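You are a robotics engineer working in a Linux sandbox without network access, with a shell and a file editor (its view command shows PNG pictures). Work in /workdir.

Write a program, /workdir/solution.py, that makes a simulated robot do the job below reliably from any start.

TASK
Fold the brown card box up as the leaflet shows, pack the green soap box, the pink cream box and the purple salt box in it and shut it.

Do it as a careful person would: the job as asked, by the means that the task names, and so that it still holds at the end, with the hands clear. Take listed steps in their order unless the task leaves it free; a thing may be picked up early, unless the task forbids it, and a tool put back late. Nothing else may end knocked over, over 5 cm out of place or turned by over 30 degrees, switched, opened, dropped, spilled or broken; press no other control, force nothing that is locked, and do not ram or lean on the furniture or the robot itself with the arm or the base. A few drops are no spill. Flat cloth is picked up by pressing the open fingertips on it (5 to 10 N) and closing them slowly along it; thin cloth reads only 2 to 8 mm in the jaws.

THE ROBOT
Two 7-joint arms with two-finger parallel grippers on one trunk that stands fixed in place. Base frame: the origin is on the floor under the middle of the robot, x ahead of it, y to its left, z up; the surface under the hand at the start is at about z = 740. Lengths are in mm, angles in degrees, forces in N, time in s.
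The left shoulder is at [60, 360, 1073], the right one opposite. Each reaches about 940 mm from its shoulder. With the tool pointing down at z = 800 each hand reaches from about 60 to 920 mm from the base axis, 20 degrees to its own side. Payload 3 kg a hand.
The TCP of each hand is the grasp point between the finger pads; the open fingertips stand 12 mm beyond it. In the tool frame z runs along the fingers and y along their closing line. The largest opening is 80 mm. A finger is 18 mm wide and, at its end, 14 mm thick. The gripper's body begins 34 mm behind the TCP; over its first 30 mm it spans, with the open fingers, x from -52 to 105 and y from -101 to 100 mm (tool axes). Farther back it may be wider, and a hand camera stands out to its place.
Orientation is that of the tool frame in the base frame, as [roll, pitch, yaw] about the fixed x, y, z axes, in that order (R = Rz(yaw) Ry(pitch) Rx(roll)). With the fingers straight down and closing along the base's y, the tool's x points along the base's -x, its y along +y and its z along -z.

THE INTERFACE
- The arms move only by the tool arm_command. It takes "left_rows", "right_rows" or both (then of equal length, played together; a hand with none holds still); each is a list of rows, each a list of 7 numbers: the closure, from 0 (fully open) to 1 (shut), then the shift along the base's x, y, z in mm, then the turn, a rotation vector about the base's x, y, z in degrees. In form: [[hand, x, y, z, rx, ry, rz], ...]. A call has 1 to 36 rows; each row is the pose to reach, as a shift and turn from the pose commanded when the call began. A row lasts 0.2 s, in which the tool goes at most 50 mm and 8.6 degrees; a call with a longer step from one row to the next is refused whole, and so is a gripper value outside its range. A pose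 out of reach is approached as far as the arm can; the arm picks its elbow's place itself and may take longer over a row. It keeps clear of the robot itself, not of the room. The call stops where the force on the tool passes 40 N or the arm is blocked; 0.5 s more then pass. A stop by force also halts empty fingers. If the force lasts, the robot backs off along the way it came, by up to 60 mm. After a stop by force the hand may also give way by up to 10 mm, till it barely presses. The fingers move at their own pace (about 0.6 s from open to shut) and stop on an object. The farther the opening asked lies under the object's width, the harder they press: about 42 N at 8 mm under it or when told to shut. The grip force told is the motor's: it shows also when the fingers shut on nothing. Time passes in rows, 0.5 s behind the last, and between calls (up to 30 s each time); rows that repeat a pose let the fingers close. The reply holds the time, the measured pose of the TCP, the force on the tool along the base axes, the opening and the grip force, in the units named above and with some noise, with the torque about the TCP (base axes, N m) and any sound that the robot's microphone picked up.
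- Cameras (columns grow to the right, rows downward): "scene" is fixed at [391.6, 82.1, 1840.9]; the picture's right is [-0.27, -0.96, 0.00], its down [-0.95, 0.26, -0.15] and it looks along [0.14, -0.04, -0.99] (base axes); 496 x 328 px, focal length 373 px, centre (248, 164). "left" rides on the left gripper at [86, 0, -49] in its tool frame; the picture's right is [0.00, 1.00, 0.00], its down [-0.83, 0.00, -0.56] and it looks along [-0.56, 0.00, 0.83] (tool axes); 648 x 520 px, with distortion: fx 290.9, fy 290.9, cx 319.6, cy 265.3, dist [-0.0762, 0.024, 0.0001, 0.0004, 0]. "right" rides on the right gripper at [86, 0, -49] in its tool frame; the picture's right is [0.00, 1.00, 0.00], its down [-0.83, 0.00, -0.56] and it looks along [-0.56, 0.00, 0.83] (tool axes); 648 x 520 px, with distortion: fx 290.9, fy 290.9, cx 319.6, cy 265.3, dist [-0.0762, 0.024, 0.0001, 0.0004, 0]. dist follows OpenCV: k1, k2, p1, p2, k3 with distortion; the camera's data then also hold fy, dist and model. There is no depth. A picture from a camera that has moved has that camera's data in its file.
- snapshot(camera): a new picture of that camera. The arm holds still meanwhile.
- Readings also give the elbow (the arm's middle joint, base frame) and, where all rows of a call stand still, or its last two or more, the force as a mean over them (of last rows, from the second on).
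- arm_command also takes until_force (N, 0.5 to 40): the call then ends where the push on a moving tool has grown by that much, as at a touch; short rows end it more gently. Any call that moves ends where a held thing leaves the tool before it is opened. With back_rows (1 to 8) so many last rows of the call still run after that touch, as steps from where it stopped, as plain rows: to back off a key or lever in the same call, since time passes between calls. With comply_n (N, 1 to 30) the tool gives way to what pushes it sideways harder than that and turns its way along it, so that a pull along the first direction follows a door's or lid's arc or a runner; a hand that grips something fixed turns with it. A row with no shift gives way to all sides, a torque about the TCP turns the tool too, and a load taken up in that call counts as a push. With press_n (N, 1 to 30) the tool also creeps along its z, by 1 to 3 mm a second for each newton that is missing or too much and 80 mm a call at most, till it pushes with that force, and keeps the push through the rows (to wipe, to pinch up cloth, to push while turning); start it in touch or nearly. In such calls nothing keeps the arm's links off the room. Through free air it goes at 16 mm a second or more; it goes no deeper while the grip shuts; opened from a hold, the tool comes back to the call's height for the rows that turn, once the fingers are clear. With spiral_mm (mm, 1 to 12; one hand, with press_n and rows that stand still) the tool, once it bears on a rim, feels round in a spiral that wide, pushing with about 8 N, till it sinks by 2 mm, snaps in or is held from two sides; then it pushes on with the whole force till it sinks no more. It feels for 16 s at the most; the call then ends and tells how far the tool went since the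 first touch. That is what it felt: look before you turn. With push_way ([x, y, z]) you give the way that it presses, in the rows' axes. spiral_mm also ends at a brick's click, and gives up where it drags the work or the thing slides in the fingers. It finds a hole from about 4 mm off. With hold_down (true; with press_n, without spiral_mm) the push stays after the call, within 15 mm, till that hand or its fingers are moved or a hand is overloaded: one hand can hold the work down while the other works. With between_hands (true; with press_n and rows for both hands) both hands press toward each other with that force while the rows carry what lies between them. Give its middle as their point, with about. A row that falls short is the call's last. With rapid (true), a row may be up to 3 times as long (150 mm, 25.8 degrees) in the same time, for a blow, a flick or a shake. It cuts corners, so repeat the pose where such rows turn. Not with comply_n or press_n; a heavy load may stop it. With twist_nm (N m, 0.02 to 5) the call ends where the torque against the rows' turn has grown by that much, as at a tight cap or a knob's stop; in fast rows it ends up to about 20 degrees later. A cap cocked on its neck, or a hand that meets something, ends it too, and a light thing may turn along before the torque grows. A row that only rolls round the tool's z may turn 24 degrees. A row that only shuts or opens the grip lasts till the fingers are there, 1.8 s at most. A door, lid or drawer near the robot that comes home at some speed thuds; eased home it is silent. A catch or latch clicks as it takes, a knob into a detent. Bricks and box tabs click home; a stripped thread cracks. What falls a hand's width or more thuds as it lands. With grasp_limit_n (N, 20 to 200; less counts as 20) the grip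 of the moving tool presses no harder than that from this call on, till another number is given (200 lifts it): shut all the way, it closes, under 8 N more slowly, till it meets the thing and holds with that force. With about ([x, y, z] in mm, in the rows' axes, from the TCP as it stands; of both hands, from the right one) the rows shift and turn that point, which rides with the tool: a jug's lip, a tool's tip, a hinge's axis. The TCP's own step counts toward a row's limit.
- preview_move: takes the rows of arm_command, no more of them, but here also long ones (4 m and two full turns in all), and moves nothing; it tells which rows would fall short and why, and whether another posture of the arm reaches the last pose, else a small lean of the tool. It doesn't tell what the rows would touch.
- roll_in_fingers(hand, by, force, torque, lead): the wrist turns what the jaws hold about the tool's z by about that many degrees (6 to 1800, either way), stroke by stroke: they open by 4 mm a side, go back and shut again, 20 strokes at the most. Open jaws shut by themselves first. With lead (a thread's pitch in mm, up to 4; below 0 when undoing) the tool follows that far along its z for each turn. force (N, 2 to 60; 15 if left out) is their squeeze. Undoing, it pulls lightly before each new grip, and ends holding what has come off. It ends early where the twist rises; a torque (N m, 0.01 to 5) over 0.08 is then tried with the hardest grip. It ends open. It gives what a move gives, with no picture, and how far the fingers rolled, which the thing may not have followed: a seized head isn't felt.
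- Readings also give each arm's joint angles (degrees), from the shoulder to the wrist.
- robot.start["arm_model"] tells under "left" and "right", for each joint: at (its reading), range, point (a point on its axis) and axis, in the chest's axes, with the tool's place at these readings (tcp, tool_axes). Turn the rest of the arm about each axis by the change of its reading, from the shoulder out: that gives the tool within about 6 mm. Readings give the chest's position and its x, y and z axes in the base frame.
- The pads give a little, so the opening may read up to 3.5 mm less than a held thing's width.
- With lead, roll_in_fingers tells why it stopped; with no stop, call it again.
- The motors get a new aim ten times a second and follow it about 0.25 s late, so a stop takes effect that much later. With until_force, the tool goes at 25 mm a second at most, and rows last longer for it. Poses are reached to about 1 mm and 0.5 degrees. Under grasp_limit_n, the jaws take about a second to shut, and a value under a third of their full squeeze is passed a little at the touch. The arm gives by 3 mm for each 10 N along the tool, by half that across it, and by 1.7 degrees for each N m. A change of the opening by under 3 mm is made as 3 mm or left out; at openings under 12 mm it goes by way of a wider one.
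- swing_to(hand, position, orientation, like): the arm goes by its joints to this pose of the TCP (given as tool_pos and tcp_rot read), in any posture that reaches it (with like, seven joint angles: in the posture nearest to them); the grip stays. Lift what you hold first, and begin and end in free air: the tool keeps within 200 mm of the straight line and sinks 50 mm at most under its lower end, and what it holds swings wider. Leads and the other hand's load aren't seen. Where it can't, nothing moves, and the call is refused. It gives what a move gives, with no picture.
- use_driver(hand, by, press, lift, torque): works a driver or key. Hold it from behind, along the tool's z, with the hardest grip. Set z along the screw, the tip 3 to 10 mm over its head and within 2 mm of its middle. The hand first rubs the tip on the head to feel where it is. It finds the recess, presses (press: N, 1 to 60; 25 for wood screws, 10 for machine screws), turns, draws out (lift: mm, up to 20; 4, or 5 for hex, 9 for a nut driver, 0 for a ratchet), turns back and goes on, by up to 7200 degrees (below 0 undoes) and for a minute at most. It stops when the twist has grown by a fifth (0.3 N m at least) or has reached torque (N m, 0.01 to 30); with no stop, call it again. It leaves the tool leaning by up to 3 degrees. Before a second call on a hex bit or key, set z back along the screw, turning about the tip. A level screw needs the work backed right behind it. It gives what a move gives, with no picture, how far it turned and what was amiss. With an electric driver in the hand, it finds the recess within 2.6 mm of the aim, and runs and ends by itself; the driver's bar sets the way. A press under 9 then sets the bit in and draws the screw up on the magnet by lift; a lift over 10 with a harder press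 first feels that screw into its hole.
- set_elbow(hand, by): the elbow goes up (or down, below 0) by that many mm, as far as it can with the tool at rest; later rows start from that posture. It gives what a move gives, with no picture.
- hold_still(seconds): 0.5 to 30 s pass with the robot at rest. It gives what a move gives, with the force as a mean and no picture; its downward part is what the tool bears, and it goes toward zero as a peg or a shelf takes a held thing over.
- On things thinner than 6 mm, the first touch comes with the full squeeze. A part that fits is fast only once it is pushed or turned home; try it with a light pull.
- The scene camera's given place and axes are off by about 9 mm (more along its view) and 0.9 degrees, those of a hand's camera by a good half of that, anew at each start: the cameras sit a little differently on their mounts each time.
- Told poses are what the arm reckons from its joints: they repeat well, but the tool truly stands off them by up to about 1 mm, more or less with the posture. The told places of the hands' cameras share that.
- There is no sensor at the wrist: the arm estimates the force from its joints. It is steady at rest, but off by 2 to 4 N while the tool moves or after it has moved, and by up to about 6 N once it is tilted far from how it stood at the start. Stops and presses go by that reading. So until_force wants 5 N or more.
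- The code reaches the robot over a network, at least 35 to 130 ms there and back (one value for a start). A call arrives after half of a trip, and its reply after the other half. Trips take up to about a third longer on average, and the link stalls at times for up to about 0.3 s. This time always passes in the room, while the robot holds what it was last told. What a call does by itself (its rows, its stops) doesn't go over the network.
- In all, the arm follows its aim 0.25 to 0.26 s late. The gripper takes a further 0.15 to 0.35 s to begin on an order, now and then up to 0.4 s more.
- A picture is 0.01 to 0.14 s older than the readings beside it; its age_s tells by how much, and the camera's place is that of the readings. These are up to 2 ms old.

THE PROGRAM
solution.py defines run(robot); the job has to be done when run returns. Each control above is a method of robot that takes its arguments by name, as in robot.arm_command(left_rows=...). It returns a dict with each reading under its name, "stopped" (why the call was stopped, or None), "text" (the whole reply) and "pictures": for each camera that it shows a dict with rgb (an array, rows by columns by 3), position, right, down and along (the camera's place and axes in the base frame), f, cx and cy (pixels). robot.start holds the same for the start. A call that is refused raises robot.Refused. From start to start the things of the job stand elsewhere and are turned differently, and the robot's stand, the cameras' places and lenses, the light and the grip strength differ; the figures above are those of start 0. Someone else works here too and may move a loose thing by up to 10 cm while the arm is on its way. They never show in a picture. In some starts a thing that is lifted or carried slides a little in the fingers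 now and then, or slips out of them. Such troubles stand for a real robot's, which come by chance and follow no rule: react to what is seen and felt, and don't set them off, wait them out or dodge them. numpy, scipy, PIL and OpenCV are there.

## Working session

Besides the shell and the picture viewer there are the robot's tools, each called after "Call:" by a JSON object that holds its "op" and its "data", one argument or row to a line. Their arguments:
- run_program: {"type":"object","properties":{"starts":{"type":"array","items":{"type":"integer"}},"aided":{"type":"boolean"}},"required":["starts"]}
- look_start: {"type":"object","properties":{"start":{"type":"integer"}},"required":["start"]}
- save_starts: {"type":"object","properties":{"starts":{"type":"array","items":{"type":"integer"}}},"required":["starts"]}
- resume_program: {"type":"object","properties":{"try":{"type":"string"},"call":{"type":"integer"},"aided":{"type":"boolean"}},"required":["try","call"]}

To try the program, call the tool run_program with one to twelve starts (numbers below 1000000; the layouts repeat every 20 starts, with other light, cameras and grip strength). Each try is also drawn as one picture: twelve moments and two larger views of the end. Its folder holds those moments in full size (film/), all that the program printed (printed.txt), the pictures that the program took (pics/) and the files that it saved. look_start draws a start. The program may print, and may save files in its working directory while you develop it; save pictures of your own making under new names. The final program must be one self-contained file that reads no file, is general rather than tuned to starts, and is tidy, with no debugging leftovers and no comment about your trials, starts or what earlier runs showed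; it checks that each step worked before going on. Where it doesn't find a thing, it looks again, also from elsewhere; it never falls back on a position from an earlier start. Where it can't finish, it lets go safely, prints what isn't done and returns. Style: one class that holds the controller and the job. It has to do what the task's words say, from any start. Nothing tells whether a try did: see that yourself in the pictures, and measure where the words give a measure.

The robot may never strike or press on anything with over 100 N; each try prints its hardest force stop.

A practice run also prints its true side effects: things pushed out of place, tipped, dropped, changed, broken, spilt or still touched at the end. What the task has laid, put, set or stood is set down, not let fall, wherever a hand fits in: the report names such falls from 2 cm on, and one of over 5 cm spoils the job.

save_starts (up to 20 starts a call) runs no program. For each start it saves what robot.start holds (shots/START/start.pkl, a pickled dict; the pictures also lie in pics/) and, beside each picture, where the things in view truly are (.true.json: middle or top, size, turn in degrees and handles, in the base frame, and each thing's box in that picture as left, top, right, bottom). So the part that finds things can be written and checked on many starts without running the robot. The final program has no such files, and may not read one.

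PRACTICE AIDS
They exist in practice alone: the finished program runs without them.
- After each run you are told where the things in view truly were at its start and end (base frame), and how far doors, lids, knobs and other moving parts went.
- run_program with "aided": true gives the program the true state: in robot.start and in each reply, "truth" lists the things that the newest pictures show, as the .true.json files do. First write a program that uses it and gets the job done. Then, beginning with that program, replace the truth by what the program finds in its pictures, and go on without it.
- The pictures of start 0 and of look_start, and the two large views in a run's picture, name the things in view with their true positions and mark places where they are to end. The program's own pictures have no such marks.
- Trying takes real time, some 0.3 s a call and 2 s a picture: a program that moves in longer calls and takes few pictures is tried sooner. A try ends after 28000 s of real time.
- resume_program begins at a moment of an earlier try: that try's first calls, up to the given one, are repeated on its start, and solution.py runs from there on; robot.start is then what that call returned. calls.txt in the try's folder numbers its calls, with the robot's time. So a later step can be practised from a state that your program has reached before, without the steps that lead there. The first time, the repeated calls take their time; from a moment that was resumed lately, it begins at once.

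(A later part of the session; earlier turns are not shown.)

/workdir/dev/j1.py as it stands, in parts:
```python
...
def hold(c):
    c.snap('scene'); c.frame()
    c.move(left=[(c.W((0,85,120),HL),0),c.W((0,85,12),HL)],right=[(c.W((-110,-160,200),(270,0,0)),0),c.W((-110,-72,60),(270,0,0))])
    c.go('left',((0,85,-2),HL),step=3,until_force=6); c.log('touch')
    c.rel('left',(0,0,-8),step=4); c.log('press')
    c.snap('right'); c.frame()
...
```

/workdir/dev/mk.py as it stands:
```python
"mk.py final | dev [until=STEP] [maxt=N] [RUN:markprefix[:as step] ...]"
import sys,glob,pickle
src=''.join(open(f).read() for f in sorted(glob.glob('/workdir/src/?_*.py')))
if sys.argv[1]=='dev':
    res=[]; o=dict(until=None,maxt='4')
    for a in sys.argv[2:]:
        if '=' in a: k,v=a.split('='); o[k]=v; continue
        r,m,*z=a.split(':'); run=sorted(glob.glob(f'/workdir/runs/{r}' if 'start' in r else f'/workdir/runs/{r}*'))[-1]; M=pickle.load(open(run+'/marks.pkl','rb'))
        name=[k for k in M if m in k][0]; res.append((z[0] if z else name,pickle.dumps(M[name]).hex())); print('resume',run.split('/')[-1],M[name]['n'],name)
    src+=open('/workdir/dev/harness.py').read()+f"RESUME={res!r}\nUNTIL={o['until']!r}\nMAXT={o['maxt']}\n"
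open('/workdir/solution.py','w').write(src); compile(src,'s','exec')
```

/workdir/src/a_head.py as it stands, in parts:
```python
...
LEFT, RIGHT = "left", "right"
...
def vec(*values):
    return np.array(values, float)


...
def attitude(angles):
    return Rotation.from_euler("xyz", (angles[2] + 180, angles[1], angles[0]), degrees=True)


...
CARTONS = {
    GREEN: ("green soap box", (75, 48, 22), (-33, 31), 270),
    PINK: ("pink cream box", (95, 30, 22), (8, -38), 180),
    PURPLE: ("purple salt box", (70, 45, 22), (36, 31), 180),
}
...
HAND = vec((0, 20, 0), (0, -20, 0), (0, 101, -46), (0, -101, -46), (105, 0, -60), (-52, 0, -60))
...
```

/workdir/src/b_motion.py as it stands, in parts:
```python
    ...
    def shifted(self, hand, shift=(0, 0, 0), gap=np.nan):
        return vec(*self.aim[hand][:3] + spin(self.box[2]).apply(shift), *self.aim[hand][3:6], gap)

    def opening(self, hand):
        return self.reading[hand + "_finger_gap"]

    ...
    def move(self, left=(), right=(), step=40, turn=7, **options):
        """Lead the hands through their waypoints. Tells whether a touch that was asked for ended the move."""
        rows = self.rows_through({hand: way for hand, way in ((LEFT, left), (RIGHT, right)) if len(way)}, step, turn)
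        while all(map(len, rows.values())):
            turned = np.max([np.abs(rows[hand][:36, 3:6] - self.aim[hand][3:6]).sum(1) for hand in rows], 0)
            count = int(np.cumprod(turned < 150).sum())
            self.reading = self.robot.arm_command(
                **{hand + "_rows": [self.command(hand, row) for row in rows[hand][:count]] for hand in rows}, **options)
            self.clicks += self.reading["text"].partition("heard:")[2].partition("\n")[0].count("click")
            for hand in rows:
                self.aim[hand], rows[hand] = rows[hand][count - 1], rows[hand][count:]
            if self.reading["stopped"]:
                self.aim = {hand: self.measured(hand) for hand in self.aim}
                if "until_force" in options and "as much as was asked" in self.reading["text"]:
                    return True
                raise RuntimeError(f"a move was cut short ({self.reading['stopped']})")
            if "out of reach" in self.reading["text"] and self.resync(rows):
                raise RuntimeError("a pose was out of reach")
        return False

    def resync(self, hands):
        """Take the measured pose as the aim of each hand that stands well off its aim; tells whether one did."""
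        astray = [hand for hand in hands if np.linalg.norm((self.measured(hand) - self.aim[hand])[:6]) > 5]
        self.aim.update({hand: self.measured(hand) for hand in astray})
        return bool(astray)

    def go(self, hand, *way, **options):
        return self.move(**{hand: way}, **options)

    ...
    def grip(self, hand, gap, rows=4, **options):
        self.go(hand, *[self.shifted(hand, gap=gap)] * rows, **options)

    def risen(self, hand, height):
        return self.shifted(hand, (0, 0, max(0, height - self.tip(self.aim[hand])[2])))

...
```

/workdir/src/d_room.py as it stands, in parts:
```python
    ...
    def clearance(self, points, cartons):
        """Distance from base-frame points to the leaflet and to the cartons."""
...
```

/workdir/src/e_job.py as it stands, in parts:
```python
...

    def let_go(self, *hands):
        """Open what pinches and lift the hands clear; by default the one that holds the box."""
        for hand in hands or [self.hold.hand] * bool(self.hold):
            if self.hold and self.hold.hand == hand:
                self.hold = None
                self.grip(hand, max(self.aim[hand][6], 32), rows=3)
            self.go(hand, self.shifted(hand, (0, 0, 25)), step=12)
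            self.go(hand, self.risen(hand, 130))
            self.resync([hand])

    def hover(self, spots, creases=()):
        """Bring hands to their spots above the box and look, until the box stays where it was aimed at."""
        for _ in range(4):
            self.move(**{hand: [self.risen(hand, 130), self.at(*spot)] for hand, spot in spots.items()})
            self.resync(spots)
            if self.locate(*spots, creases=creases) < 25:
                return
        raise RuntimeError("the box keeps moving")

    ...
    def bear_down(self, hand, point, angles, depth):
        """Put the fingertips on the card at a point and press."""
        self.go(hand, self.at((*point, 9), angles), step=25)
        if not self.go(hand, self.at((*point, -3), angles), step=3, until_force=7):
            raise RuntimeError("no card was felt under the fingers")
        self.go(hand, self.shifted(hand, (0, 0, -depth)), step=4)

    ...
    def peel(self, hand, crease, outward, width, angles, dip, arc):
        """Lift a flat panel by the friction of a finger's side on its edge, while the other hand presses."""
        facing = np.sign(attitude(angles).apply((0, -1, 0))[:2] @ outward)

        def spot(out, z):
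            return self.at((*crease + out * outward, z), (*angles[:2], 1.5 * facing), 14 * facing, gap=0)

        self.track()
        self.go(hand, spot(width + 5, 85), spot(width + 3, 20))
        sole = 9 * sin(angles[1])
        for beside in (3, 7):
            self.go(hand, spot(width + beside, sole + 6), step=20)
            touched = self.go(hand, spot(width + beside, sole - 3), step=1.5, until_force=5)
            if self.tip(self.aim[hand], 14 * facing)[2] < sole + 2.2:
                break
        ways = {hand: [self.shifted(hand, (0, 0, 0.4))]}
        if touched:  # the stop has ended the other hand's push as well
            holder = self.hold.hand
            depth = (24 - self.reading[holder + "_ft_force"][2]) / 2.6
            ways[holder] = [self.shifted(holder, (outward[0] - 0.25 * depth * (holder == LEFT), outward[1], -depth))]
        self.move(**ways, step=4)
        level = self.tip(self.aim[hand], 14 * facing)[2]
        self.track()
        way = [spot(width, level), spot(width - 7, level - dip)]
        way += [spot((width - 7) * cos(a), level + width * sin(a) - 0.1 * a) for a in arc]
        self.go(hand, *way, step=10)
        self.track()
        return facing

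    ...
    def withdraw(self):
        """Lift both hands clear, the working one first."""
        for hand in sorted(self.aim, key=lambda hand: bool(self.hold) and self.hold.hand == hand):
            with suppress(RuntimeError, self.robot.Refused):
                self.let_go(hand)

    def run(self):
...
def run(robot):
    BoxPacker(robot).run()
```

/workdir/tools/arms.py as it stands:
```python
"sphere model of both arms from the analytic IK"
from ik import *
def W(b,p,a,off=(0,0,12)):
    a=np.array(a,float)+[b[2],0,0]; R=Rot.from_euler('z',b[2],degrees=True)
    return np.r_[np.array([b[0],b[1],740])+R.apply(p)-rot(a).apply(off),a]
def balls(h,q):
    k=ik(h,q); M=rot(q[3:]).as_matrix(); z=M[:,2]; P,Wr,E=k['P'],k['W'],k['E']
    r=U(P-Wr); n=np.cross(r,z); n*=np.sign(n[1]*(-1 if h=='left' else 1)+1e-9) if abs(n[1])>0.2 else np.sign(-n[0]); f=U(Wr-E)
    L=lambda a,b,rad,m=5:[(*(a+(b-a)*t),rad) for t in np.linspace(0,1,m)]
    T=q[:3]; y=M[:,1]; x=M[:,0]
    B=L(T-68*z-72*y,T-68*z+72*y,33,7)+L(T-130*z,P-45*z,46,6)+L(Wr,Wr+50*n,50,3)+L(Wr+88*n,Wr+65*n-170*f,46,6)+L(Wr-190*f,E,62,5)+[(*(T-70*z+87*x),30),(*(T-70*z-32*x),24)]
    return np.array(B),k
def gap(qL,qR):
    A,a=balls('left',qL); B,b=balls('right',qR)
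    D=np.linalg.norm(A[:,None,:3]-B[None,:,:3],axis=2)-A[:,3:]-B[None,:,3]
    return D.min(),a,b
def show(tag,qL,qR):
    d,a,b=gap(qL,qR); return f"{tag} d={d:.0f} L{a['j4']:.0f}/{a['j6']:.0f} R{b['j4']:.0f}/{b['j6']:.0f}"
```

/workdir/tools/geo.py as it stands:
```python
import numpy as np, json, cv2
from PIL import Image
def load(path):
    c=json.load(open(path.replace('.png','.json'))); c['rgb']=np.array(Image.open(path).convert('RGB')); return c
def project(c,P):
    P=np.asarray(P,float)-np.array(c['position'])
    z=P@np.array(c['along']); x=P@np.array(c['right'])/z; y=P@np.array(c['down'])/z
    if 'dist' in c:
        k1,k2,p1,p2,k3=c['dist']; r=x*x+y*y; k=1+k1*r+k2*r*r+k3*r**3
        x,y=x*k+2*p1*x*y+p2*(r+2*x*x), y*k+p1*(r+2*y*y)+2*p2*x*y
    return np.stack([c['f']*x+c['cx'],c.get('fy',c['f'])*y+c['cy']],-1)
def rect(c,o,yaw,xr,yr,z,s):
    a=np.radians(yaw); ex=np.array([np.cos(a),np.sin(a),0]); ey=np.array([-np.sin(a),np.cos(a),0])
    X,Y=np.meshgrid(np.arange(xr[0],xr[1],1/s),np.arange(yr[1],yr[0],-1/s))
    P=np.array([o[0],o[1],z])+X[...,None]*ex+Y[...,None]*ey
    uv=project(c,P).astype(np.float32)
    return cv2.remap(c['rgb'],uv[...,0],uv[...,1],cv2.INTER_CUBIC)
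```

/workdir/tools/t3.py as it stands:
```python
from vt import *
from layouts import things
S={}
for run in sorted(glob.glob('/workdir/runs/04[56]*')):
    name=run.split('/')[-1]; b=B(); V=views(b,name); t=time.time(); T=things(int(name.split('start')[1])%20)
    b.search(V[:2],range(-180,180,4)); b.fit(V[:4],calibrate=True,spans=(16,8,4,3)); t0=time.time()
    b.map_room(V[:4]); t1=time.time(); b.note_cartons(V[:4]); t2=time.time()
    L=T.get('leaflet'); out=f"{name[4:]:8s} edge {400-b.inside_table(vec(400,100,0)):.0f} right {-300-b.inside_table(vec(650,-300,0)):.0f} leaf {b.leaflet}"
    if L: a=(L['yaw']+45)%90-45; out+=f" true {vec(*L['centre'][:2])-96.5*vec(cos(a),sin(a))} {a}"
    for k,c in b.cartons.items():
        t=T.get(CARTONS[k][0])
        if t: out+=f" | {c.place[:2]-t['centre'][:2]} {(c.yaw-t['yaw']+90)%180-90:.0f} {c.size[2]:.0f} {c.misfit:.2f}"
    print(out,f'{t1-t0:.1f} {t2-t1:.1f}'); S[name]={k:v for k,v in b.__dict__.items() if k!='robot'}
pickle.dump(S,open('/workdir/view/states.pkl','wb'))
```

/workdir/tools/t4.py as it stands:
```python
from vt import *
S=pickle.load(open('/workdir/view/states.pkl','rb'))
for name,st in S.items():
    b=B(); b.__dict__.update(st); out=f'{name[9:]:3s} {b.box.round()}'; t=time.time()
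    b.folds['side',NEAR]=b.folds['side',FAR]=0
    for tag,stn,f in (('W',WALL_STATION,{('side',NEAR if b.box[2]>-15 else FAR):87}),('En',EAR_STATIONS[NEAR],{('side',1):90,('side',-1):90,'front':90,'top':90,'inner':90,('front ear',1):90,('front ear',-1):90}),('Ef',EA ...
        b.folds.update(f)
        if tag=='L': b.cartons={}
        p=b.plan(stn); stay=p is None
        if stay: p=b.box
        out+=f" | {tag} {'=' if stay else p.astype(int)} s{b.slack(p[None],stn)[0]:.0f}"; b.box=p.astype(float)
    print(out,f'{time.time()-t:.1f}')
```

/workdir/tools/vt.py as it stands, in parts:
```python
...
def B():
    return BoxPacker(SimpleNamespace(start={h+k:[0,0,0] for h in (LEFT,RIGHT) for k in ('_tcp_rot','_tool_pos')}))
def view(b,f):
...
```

Call:
{"op": "run_program", "data": {
  "starts": [8,0,9,19],
  "aided": true
}}

```text
start 8: the program ran to its end; ended at 10 s after 11 calls; force stops 0; side effects: none; picture: runs/047_start8/film.png
truly, at the start (base frame, mm): brown card box middle [519.0, 142.0, 741.0], turned 1.0 degrees; green soap box middle [564.0, -214.0, 751.0], turned -152.0 degrees; brown card box inside top [519.0, 144.0, 743.0], turned 1.0 degrees; pink cream box middle [545.0, -302.0, 751.0], turned -11.0 degrees; purple salt box middle [765.0, -258.0, 751.0], turned -108.0 degrees; brown card box back wall middle [517.0, 263.0, 741.0], turned to -0.0 degrees (shut 90.0, open 0.0); brown card box right side middle [635.0, 144.0, 741.0], turned to -0.0 degrees (shut 90.0, open 0.0); brown card box right back ear middle [632.0, 262.0, 741.0], turned to 0.0 degrees (shut 90.0, open 0.0); brown card box left side middle [403.0, 140.0, 741.0], turned to -0.0 degrees (shut 90.0, open 0.0); brown card box front wall middle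 [521.0, 22.0, 741.0], turned to -0.0 degrees (shut 90.0, open 0.0); brown card box left back ear middle [401.0, 258.0, 741.0], turned to 0.0 degrees (shut 90.0, open 0.0); brown card box right front ear middle [636.0, 27.0, 741.0], turned to -0.0 degrees (shut 90.0, open 0.0); brown card box inner wall middle [522.0, -43.0, 741.0], turned to -0.0 degrees (shut 90.0, open 0.0); brown card box wall top middle [521.0, -11.0, 741.0], turned to -0.0 degrees (shut 90.0, open 0.0); brown card box left front ear middle [405.0, 23.0, 741.0], turned to -0.0 degrees (shut 90.0, open 0.0); brown card box lid middle [515.0, 379.0, 741.0], turned to 0.0 degrees (shut 90.0, open 0.0)
truly, at the end (base frame, mm): brown card box middle [519.0, 142.0, 741.0], turned 1.0 degrees; green soap box middle [564.0, -214.0, 751.0], turned -152.0 degrees; brown card box inside top [519.0, 144.0, 743.0], turned 1.0 degrees; pink cream box middle [545.0, -302.0, 751.0], turned -11.0 degrees; purple salt box middle [765.0, -258.0, 751.0], turned -108.0 degrees; brown card box wall top middle [521.0, -11.0, 741.0], turned to -0.0 degrees (shut 90.0, open 0.0); brown card box inner wall middle [522.0, -43.0, 741.0], turned to -0.0 degrees (shut 90.0, open 0.0); brown card box lid middle [515.0, 379.0, 741.0], turned to 0.0 degrees (shut 90.0, open 0.0); brown card box front wall middle [521.0, 22.0, 741.0], turned to -0.0 degrees (shut 90.0, open 0.0); brown card box back wall middle [517.0, 263.0, 741.0], turned to -0.0 degrees (shut 90.0, open 0.0); brown card box left lid wing middle [410.0, 380.0, 741.0], turned to 0.0 degrees (shut 90.0, open 0.0); brown card box left front ear middle [405.0, 23.0, 741.0], turned to -0.0 degrees (shut 90.0, open 0.0); brown card box right lid wing middle [620.0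, 384.0, 741.0], turned to 0.0 degrees (shut 90.0, open 0.0); brown card box left back ear middle [401.0, 258.0, 741.0], turned to 0.0 degrees (shut 90.0, open 0.0); brown card box lid flap middle [513.0, 489.0, 741.0], turned to 0.0 degrees (shut 90.0, open 0.0); brown card box right front ear middle [636.0, 27.0, 741.0], turned to -0.0 degrees (shut 90.0, open 0.0)
truly, parts that move: brown card box back wall turns from 90 (shut) to 0 (open) degrees: -0 at the start, -0 to -0 on the way, -0 at the end; brown card box right side turns from 90 (shut) to 0 (open) degrees: -0 at the start, -0 to -0 on the way, -0 at the end; brown card box right back ear turns from 90 (shut) to 0 (open) degrees: 0 at the start, 0 to 0 on the way, 0 at the end; brown card box left side turns from 90 (shut) to 0 (open) degrees: -0 at the start, -0 to -0 on the way, -0 at the end; brown card box front wall turns from 90 (shut) to 0 (open) degrees: -0 at the start, -0 to -0 on the way, -0 at the end; brown card box left back ear turns from 90 (shut) to 0 (open) degrees: 0 at the start, 0 to 0 on the way, 0 at the end; brown card box right front ear turns from 90 (shut) to 0 (open) degrees: -0 at the start, -0 to -0 on the way, -0 at the end; brown card box inner wall turns from 90 (shut) to 0 (open) degrees: -0 at the start, -0 to -0 on the way, -0 at the end
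try: p.run()
         ~~~~~^^
  File "solution.py", line 1090, in run
    if not self.attempt(name, step):
           ~~~~~~~~~~~~^^^^^^^^^^^^
  File "solution.py", line 1174, in attempt
    return super().attempt(name,step)
           ~~~~~~~~~~~~~~~^^^^^^^^^^^
  File "solution.py", line 1074, in attempt
    step()
    ~~~~^^
  File "solution.py", line 731, in raise_side
    self.hold_base()
    ~~~~~~~~~~~~~~^^
  File "solution.py", line 627, in hold_base
    self.let_go()
    ~~~~~~~~~~~^^
  File "solution.py", line 588, in let_go
    for hand in hands or [self.hold.hand] * bool(self.hold):
                          ^^^^^^^^^^^^^^
AttributeError: 'NoneType' object has no attribute 'hand'

start 0: the program ran to its end; ended at 11 s after 11 calls; force stops 0; side effects: none; picture: runs/047_start0/film.png
truly, at the start (base frame, mm): brown card box middle [687.0, 136.0, 741.0], turned 35.0 degrees; green soap box middle [445.0, -235.0, 751.0], turned -121.0 degrees; brown card box inside top [686.0, 138.0, 743.0], turned 35.0 degrees; pink cream box middle [558.0, -128.0, 751.0], turned -115.0 degrees; purple salt box middle [445.0, -75.0, 751.0], turned 100.0 degrees; brown card box back wall middle [617.0, 235.0, 741.0], turned to -0.0 degrees (shut 90.0, open 0.0); brown card box lid middle [550.0, 329.0, 741.0], turned to 0.0 degrees (shut 90.0, open 0.0); brown card box left back ear middle [525.0, 166.0, 741.0], turned to 0.0 degrees (shut 90.0, open 0.0); brown card box right back ear middle [713.0, 299.0, 741.0], turned to 0.0 degrees (shut 90.0, open 0.0); brown card box left lid wing middle [463.0, 272.0, 741.0], turned to 0.0 degrees (shut 90.0, open 0.0); brown card box right lid wing middle [634.0, 393.0, 741.0], turned to 0.0 degrees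 (shut 90.0, open 0.0); brown card box lid flap middle [487.0, 420.0, 741.0], turned to 0.0 degrees (shut 90.0, open 0.0); brown card box left side middle [592.0, 69.0, 741.0], turned to 0.0 degrees (shut 90.0, open 0.0); brown card box right side middle [781.0, 203.0, 741.0], turned to -0.0 degrees (shut 90.0, open 0.0); brown card box left front ear middle [660.0, -27.0, 741.0], turned to -0.0 degrees (shut 90.0, open 0.0); brown card box front wall middle [756.0, 37.0, 741.0], turned to -0.0 degrees (shut 90.0, open 0.0)
truly, at the end (base frame, mm): brown card box middle [687.0, 136.0, 741.0], turned 35.0 degrees; green soap box middle [445.0, -235.0, 751.0], turned -121.0 degrees; brown card box inside top [686.0, 138.0, 743.0], turned 35.0 degrees; pink cream box middle [558.0, -128.0, 751.0], turned -115.0 degrees; purple salt box middle [445.0, -75.0, 751.0], turned 100.0 degrees; brown card box lid middle [550.0, 329.0, 741.0], turned to 0.0 degrees (shut 90.0, open 0.0); brown card box left lid wing middle [463.0, 272.0, 741.0], turned to 0.0 degrees (shut 90.0, open 0.0); brown card box lid flap middle [487.0, 420.0, 741.0], turned to 0.0 degrees (shut 90.0, open 0.0); brown card box left side middle [592.0, 69.0, 741.0], turned to 0.0 degrees (shut 90.0, open 0.0); brown card box right lid wing middle [634.0, 393.0, 741.0], turned to 0.0 degrees (shut 90.0, open 0.0); brown card box back wall middle [617.0, 235.0, 741.0], turned to -0.0 degrees (shut 90.0, open 0.0); brown card box left front ear middle [660.0, -27.0, 741.0], turned to -0.0 degrees (shut 90.0, open 0.0); brown card box left back ear middle [525.0, 166.0, 741.0], turned to 0.0 degrees (shut 90.0, open 0.0); brown card box right back ear middle [713.0, 299.0, 741.0], turned to 0.0 degrees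 (shut 90.0, open 0.0); brown card box front wall middle [756.0, 37.0, 741.0], turned to -0.0 degrees (shut 90.0, open 0.0); brown card box wall top middle [775.0, 11.0, 741.0], turned to -0.0 degrees (shut 90.0, open 0.0)
truly, parts that move: brown card box back wall turns from 90 (shut) to 0 (open) degrees: -0 at the start, -0 to -0 on the way, -0 at the end; brown card box lid turns from 90 (shut) to 0 (open) degrees: 0 at the start, 0 to 0 on the way, 0 at the end; brown card box left back ear turns from 90 (shut) to 0 (open) degrees: 0 at the start, 0 to 0 on the way, 0 at the end; brown card box right back ear turns from 90 (shut) to 0 (open) degrees: 0 at the start, 0 to 0 on the way, 0 at the end; brown card box left lid wing turns from 90 (shut) to 0 (open) degrees: 0 at the start, 0 to 0 on the way, 0 at the end; brown card box right lid wing turns from 90 (shut) to 0 (open) degrees: 0 at the start, 0 to 0 on the way, 0 at the end; brown card box lid flap turns from 90 (shut) to 0 (open) degrees: 0 at the start, 0 to 0 on the way, 0 at the end; brown card box left side turns from 90 (shut) to 0 (open) degrees: 0 at the start, 0 to 0 on the way, 0 at the end
try: p.run()
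         ~~~~~^^
  File "solution.py", line 1090, in run
    if not self.attempt(name, step):
           ~~~~~~~~~~~~^^^^^^^^^^^^
  File "solution.py", line 1174, in attempt
    return super().attempt(name,step)
           ~~~~~~~~~~~~~~~^^^^^^^^^^^
  File "solution.py", line 1074, in attempt
    step()
    ~~~~^^
  File "solution.py", line 731, in raise_side
    self.hold_base()
    ~~~~~~~~~~~~~~^^
  File "solution.py", line 627, in hold_base
    self.let_go()
    ~~~~~~~~~~~^^
  File "solution.py", line 588, in let_go
    for hand in hands or [self.hold.hand] * bool(self.hold):
                          ^^^^^^^^^^^^^^
AttributeError: 'NoneType' object has no attribute 'hand'

start 9: the program ran to its end; ended at 11 s after 11 calls; force stops 0; side effects: none; picture: runs/047_start9/film.png
truly, at the start (base frame, mm): brown card box middle [466.0, 206.0, 741.0], turned -44.0 degrees; green soap box middle [428.0, -193.0, 751.0], turned 119.0 degrees; brown card box inside top [467.0, 208.0, 743.0], turned -44.0 degrees; pink cream box middle [571.0, -166.0, 751.0], turned -52.0 degrees; purple salt box middle [581.0, -32.0, 751.0], turned -119.0 degrees; brown card box lid middle [629.0, 377.0, 741.0], turned to 0.0 degrees (shut 90.0, open 0.0); brown card box back wall middle [549.0, 294.0, 741.0], turned to -0.0 degrees (shut 90.0, open 0.0); brown card box left lid wing middle [556.0, 452.0, 741.0], turned to 0.0 degrees (shut 90.0, open 0.0); brown card box left back ear middle [464.0, 371.0, 741.0], turned to 0.0 degrees (shut 90.0, open 0.0); brown card box right lid wing middle [707.0, 308.0, 741.0], turned to 0.0 degrees (shut 90.0, open 0.0); brown card box lid flap middle [705.0, 458.0, 741.0], turned to 0.0 degrees (shut 90.0,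 open 0.0); brown card box right back ear middle [631.0, 212.0, 741.0], turned to 0.0 degrees (shut 90.0, open 0.0); brown card box left side middle [382.0, 286.0, 741.0], turned to 0.0 degrees (shut 90.0, open 0.0); brown card box right side middle [550.0, 127.0, 741.0], turned to -0.0 degrees (shut 90.0, open 0.0); brown card box front wall middle [383.0, 119.0, 741.0], turned to -0.0 degrees (shut 90.0, open 0.0); brown card box left front ear middle [301.0, 201.0, 741.0], turned to -0.0 degrees (shut 90.0, open 0.0)
truly, at the end (base frame, mm): brown card box middle [466.0, 206.0, 741.0], turned -44.0 degrees; green soap box middle [428.0, -193.0, 751.0], turned 119.0 degrees; brown card box inside top [467.0, 208.0, 743.0], turned -44.0 degrees; pink cream box middle [571.0, -166.0, 751.0], turned -52.0 degrees; purple salt box middle [581.0, -32.0, 751.0], turned -119.0 degrees; brown card box right front ear middle [469.0, 42.0, 741.0], turned to -0.0 degrees (shut 90.0, open 0.0); brown card box left back ear middle [464.0, 371.0, 741.0], turned to 0.0 degrees (shut 90.0, open 0.0); brown card box wall top middle [360.0, 96.0, 741.0], turned to -0.0 degrees (shut 90.0, open 0.0); brown card box front wall middle [383.0, 119.0, 741.0], turned to -0.0 degrees (shut 90.0, open 0.0); brown card box inner wall middle [338.0, 72.0, 741.0], turned to -0.0 degrees (shut 90.0, open 0.0); brown card box left lid wing middle [556.0, 452.0, 741.0], turned to 0.0 degrees (shut 90.0, open 0.0); brown card box left side middle [382.0, 286.0, 741.0], turned to 0.0 degrees (shut 90.0, open 0.0); brown card box right side middle [550.0, 127.0, 741.0], turned to -0.0 degrees (shut 90.0, open 0.0); brown card box back wall middle [549.0, 294.0, 741.0], turned to -0.0 degrees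 (shut 90.0, open 0.0); brown card box lid middle [629.0, 377.0, 741.0], turned to 0.0 degrees (shut 90.0, open 0.0); brown card box left front ear middle [301.0, 201.0, 741.0], turned to -0.0 degrees (shut 90.0, open 0.0)
truly, parts that move: brown card box lid turns from 90 (shut) to 0 (open) degrees: 0 at the start, 0 to 0 on the way, 0 at the end; brown card box back wall turns from 90 (shut) to 0 (open) degrees: -0 at the start, -0 to -0 on the way, -0 at the end; brown card box left lid wing turns from 90 (shut) to 0 (open) degrees: 0 at the start, 0 to 0 on the way, 0 at the end; brown card box left back ear turns from 90 (shut) to 0 (open) degrees: 0 at the start, 0 to 0 on the way, 0 at the end; brown card box right lid wing turns from 90 (shut) to 0 (open) degrees: 0 at the start, 0 to 0 on the way, 0 at the end; brown card box lid flap turns from 90 (shut) to 0 (open) degrees: 0 at the start, 0 to 0 on the way, 0 at the end; brown card box right back ear turns from 90 (shut) to 0 (open) degrees: 0 at the start, 0 to 0 on the way, 0 at the end; brown card box left side turns from 90 (shut) to 0 (open) degrees: 0 at the start, 0 to 0 on the way, 0 at the end
try: p.run()
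         ~~~~~^^
  File "solution.py", line 1090, in run
    if not self.attempt(name, step):
           ~~~~~~~~~~~~^^^^^^^^^^^^
  File "solution.py", line 1174, in attempt
    return super().attempt(name,step)
           ~~~~~~~~~~~~~~~^^^^^^^^^^^
  File "solution.py", line 1074, in attempt
    step()
    ~~~~^^
  File "solution.py", line 731, in raise_side
    self.hold_base()
    ~~~~~~~~~~~~~~^^
  File "solution.py", line 627, in hold_base
    self.let_go()
    ~~~~~~~~~~~^^
  File "solution.py", line 588, in let_go
    for hand in hands or [self.hold.hand] * bool(self.hold):
                          ^^^^^^^^^^^^^^
AttributeError: 'NoneType' object has no attribute 'hand'

start 19: the program ran to its end; ended at 10 s after 11 calls; force stops 0; side effects: none; picture: runs/047_start19/film.png
truly, at the start (base frame, mm): brown card box middle [452.0, 136.0, 741.0], turned -2.0 degrees; green soap box middle [511.0, -344.0, 751.0], turned 150.0 degrees; brown card box inside top [453.0, 138.0, 743.0], turned -2.0 degrees; pink cream box middle [416.0, -308.0, 751.0], turned 109.0 degrees; purple salt box middle [530.0, -171.0, 751.0], turned -20.0 degrees; leaflet middle [791.0, 249.0, 873.0], turned -110.0 degrees; brown card box right back ear middle [573.0, 249.0, 741.0], turned to 0.0 degrees (shut 90.0, open 0.0); brown card box right side middle [568.0, 131.0, 741.0], turned to -0.0 degrees (shut 90.0, open 0.0); brown card box back wall middle [458.0, 257.0, 741.0], turned to -0.0 degrees (shut 90.0, open 0.0); brown card box right lid wing middle [567.0, 371.0, 741.0], turned to 0.0 degrees (shut 90.0, open 0.0); brown card box inner wall middle [445.0, -49.0, 741.0], turned to -0.0 degrees (shut 90.0, open 0.0); brown card box lid middle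 [462.0, 372.0, 741.0], turned to 0.0 degrees (shut 90.0, open 0.0); brown card box right front ear middle [563.0, 14.0, 741.0], turned to -0.0 degrees (shut 90.0, open 0.0); brown card box wall top middle [446.0, -17.0, 741.0], turned to -0.0 degrees (shut 90.0, open 0.0); brown card box front wall middle [447.0, 15.0, 741.0], turned to -0.0 degrees (shut 90.0, open 0.0); brown card box left back ear middle [342.0, 258.0, 741.0], turned to 0.0 degrees (shut 90.0, open 0.0)
truly, at the end (base frame, mm): brown card box middle [452.0, 136.0, 741.0], turned -2.0 degrees; green soap box middle [511.0, -344.0, 751.0], turned 150.0 degrees; brown card box inside top [453.0, 138.0, 743.0], turned -2.0 degrees; pink cream box middle [416.0, -308.0, 751.0], turned 109.0 degrees; purple salt box middle [530.0, -171.0, 751.0], turned -20.0 degrees; brown card box wall top middle [446.0, -17.0, 741.0], turned to -0.0 degrees (shut 90.0, open 0.0); brown card box inner wall middle [445.0, -49.0, 741.0], turned to -0.0 degrees (shut 90.0, open 0.0); brown card box lid middle [462.0, 372.0, 741.0], turned to 0.0 degrees (shut 90.0, open 0.0); brown card box front wall middle [447.0, 15.0, 741.0], turned to -0.0 degrees (shut 90.0, open 0.0); brown card box back wall middle [458.0, 257.0, 741.0], turned to -0.0 degrees (shut 90.0, open 0.0); brown card box left lid wing middle [358.0, 380.0, 741.0], turned to 0.0 degrees (shut 90.0, open 0.0); brown card box left front ear middle [332.0, 23.0, 741.0], turned to -0.0 degrees (shut 90.0, open 0.0); brown card box left back ear middle [342.0, 258.0, 741.0], turned to 0.0 degrees (shut 90.0, open 0.0); brown card box right lid wing middle [567.0, 371.0, 741.0], turned to 0.0 degrees (shut 90.0, open 0.0); brown card box right front ear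 middle [563.0, 14.0, 741.0], turned to -0.0 degrees (shut 90.0, open 0.0); brown card box lid flap middle [467.0, 483.0, 741.0], turned to 0.0 degrees (shut 90.0, open 0.0)
truly, parts that move: brown card box right back ear turns from 90 (shut) to 0 (open) degrees: 0 at the start, 0 to 0 on the way, 0 at the end; brown card box right side turns from 90 (shut) to 0 (open) degrees: -0 at the start, -0 to -0 on the way, -0 at the end; brown card box back wall turns from 90 (shut) to 0 (open) degrees: -0 at the start, -0 to -0 on the way, -0 at the end; brown card box right lid wing turns from 90 (shut) to 0 (open) degrees: 0 at the start, 0 to 0 on the way, 0 at the end; brown card box inner wall turns from 90 (shut) to 0 (open) degrees: -0 at the start, -0 to -0 on the way, -0 at the end; brown card box lid turns from 90 (shut) to 0 (open) degrees: 0 at the start, 0 to 0 on the way, 0 at the end; brown card box right front ear turns from 90 (shut) to 0 (open) degrees: -0 at the start, -0 to -0 on the way, -0 at the end; brown card box wall top turns from 90 (shut) to 0 (open) degrees: -0 at the start, -0 to -0 on the way, -0 at the end
try: p.run()
         ~~~~~^^
  File "solution.py", line 1090, in run
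    if not self.attempt(name, step):
           ~~~~~~~~~~~~^^^^^^^^^^^^
  File "solution.py", line 1174, in attempt
    return super().attempt(name,step)
           ~~~~~~~~~~~~~~~^^^^^^^^^^^
  File "solution.py", line 1074, in attempt
    step()
    ~~~~^^
  File "solution.py", line 731, in raise_side
    self.hold_base()
    ~~~~~~~~~~~~~~^^
  File "solution.py", line 627, in hold_base
    self.let_go()
    ~~~~~~~~~~~^^
  File "solution.py", line 588, in let_go
    for hand in hands or [self.hold.hand] * bool(self.hold):
                          ^^^^^^^^^^^^^^
AttributeError: 'NoneType' object has no attribute 'hand'
```

```bash
cd /workdir && python - <<'E'
s=open('src/e_job.py').read()
old=s[s.index('    def let_go(self, *hands):'):s.index('    def hover(self')]
new='''    def lift_off(self, hand):
        """Open the hand if it holds the box, and lift it clear."""
        if self.hold and self.hold.hand == hand:
            self.hold = None
            self.grip(hand, max(self.aim[hand][6], 32), rows=3)
        self.go(hand, self.shifted(hand, (0, 0, 25)), step=12)
        self.go(hand, self.risen(hand, 130))
        self.resync([hand])

    def let_go(self):
        if self.hold:
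            self.lift_off(self.hold.hand)

'''
s=s.replace(old,new).replace("                self.let_go(hand)","                self.lift_off(hand)")
open('src/e_job.py','w').write(s)
E
cat > tools/mock.py <<'E'
"dry run of the whole job with perfect arms and no pictures"
from vt import *
import arms
class Robot:
    class Refused(Exception): pass
    def __init__(s):
        s.q={LEFT:[vec(590,272,1007),attitude((180,0,0)),80.],RIGHT:[vec(490,-185,1048),attitude((180,0,0)),80.]}; s.t=0; s.n=0; s.start=s.read(); s.worst={}
    def read(s,text='',stopped=None):
        o=dict(t=s.t,text=text,stopped=stopped)
        for h,(p,R,g) in s.q.items(): o.update({h+'_tool_pos':p.tolist(),h+'_tcp_rot':R.as_euler('xyz',degrees=True).tolist(),h+'_finger_gap':g,h+'_ft_force':[0,0,3]})
        return o
    def hold_still(s,seconds): s.t+=seconds; return s.read()
    def arm_command(s,left_rows=None,right_rows=None,**k):
        json.dumps([left_rows,right_rows,k],allow_nan=False); s.n+=1; q0={h:list(v) for h,v in s.q.items()}; rows={h:r for h,r in ((LEFT,left_rows),(RIGHT,right_rows)) if r}
        n={len(r) for r in rows.values()}; assert len(n)==1 and 1<=max(n)<=36; s.t+=0.6
        for i in range(max(n)):
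            s.t+=0.2
            for h,r in rows.items():
                p=q0[h][0]+r[i][1:4]; R=Rotation.from_rotvec(r[i][4:],degrees=True)*q0[h][1]
                assert np.linalg.norm(p-s.q[h][0])<=50 and (R*s.q[h][1].inv()).magnitude()<=np.radians(8.6) and 0<=r[i][0]<=1
                s.q[h]=[p,R,max(80*(1-r[i][0]),s.P.width())]
            if CHECK and i%2==0 or i==max(n)-1:
                Q=[np.r_[p,(e:=R.as_euler('xyz',degrees=True))[2],e[1],e[0]-180] for p,R,g in s.q.values()]
                if CHECK:
                    d,a,b=arms.gap(*Q); w=s.worst.setdefault(s.step,[999,999,0,999]); w[0]=min(w[0],d); w[1]=min(w[1],a['d'],b['d']); w[2]=max(w[2],a['d'],b['d'])
                    if s.P.leaflet is not None: w[3]=min(w[3],*[s.P.clearance(p+R.apply(HAND+(0,0,12)),[]).min() for p,R,g in s.q.values()])
            if 'until_force' in k and s.q[h][0][2]<(757 if 'lid' in s.step or 'side' in s.step and k['until_force']==7 else 753): return s.read('as much as was asked','stopped')
        return s.read('heard: click, click' if 'lock' in s.step else '')
class M(BoxPacker):
    def survey(s):
        s.__dict__.update({k:v for k,v in pickle.loads(pickle.dumps(s.st)).items() if k not in('aim','reading')})
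        s.move([vec(480,s.box[1]+200,940,180,0,0,80)],[vec(480,s.box[1]-170,940,180,0,0,80)])
    def width(s):
        for k,c in CARTONS.items():
            if c[0] in s.robot.step: return c[1][1]
        return 9.2
    def locate(s,*c,creases=()): return 0
    def look(s,c): pass
    def seek(s,k): s.known=s.cartons[k]; s.known.misfit=0; return super().seek(k)
    def find_carton(s,v,k): return s.known
    def attempt(s,name,step): s.robot.step=name; return super().attempt(name,step)
CHECK=len(sys.argv)>1
S=pickle.load(open('/workdir/view/states.pkl','rb'))
for name,st in S.items():
    if CHECK and name.split('start')[1] not in sys.argv[1:]: continue
    r=Robot(); p=M(r); r.P=p; p.st=st; p.run(); print(name,round(r.t),r.n)
    if CHECK: print(' | '.join(f"{k.replace('the ','')[:18]} "+'/'.join(f'{x:.0f}' for x in w) for k,w in r.worst.items() if w[0]<10 or w[1]<240 or w[2]>700 or w[3]<20))
    else: break
E
cd tools && python mock.py && python mock.py 0 19 11 9 17
```

```text
The box is folded, packed and shut.
045_start0 401 189
The box is folded, packed and shut.
045_start0 401 189
raise first side 0/341/692/128 | raise second side 6/424/688/125 | fold far front ear -1/425/683/119 | fold near front ea -17/414/606/282 | fold near back ear -6/253/569/306 | fold far back ear -19/380/571/152 | fold near wing 10/317/539/227
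The box is folded, packed and shut.
045_start11 402 193
raise first side 7/346/549/114 | roll inner wall in 8/324/628/166 | fold near back ear -1/245/570/154 | fold far back ear -12/330/476/36 | fold near wing 9/282/444/144
The box is folded, packed and shut.
045_start19 406 193
raise first side 10/341/450/139 | raise second side -1/384/593/33 | fold far front ear 1/384/596/50 | fold near front ea -4/326/552/148 | fold near back ear 9/267/489/110 | fold far back ear -27/343/489/27
The box is folded, packed and shut.
045_start9 400 191
raise second side 4/368/511/261 | fold far front ear -2/368/674/110 | fold near front ea -26/368/597/261 | fold far back ear -24/410/533/114 | fold near wing 10/317/539/193
The box is folded, packed and shut.
046_start17 400 191
raise first side -18/294/455/206 | raise second side -1/376/584/42 | fold far front ear 0/376/586/29 | fold near front ea -2/319/542/219 | fold far back ear -24/410/533/27
```

```bash
cd /workdir; python dev/mk.py dev maxt=2
```

```text
(no output)
```

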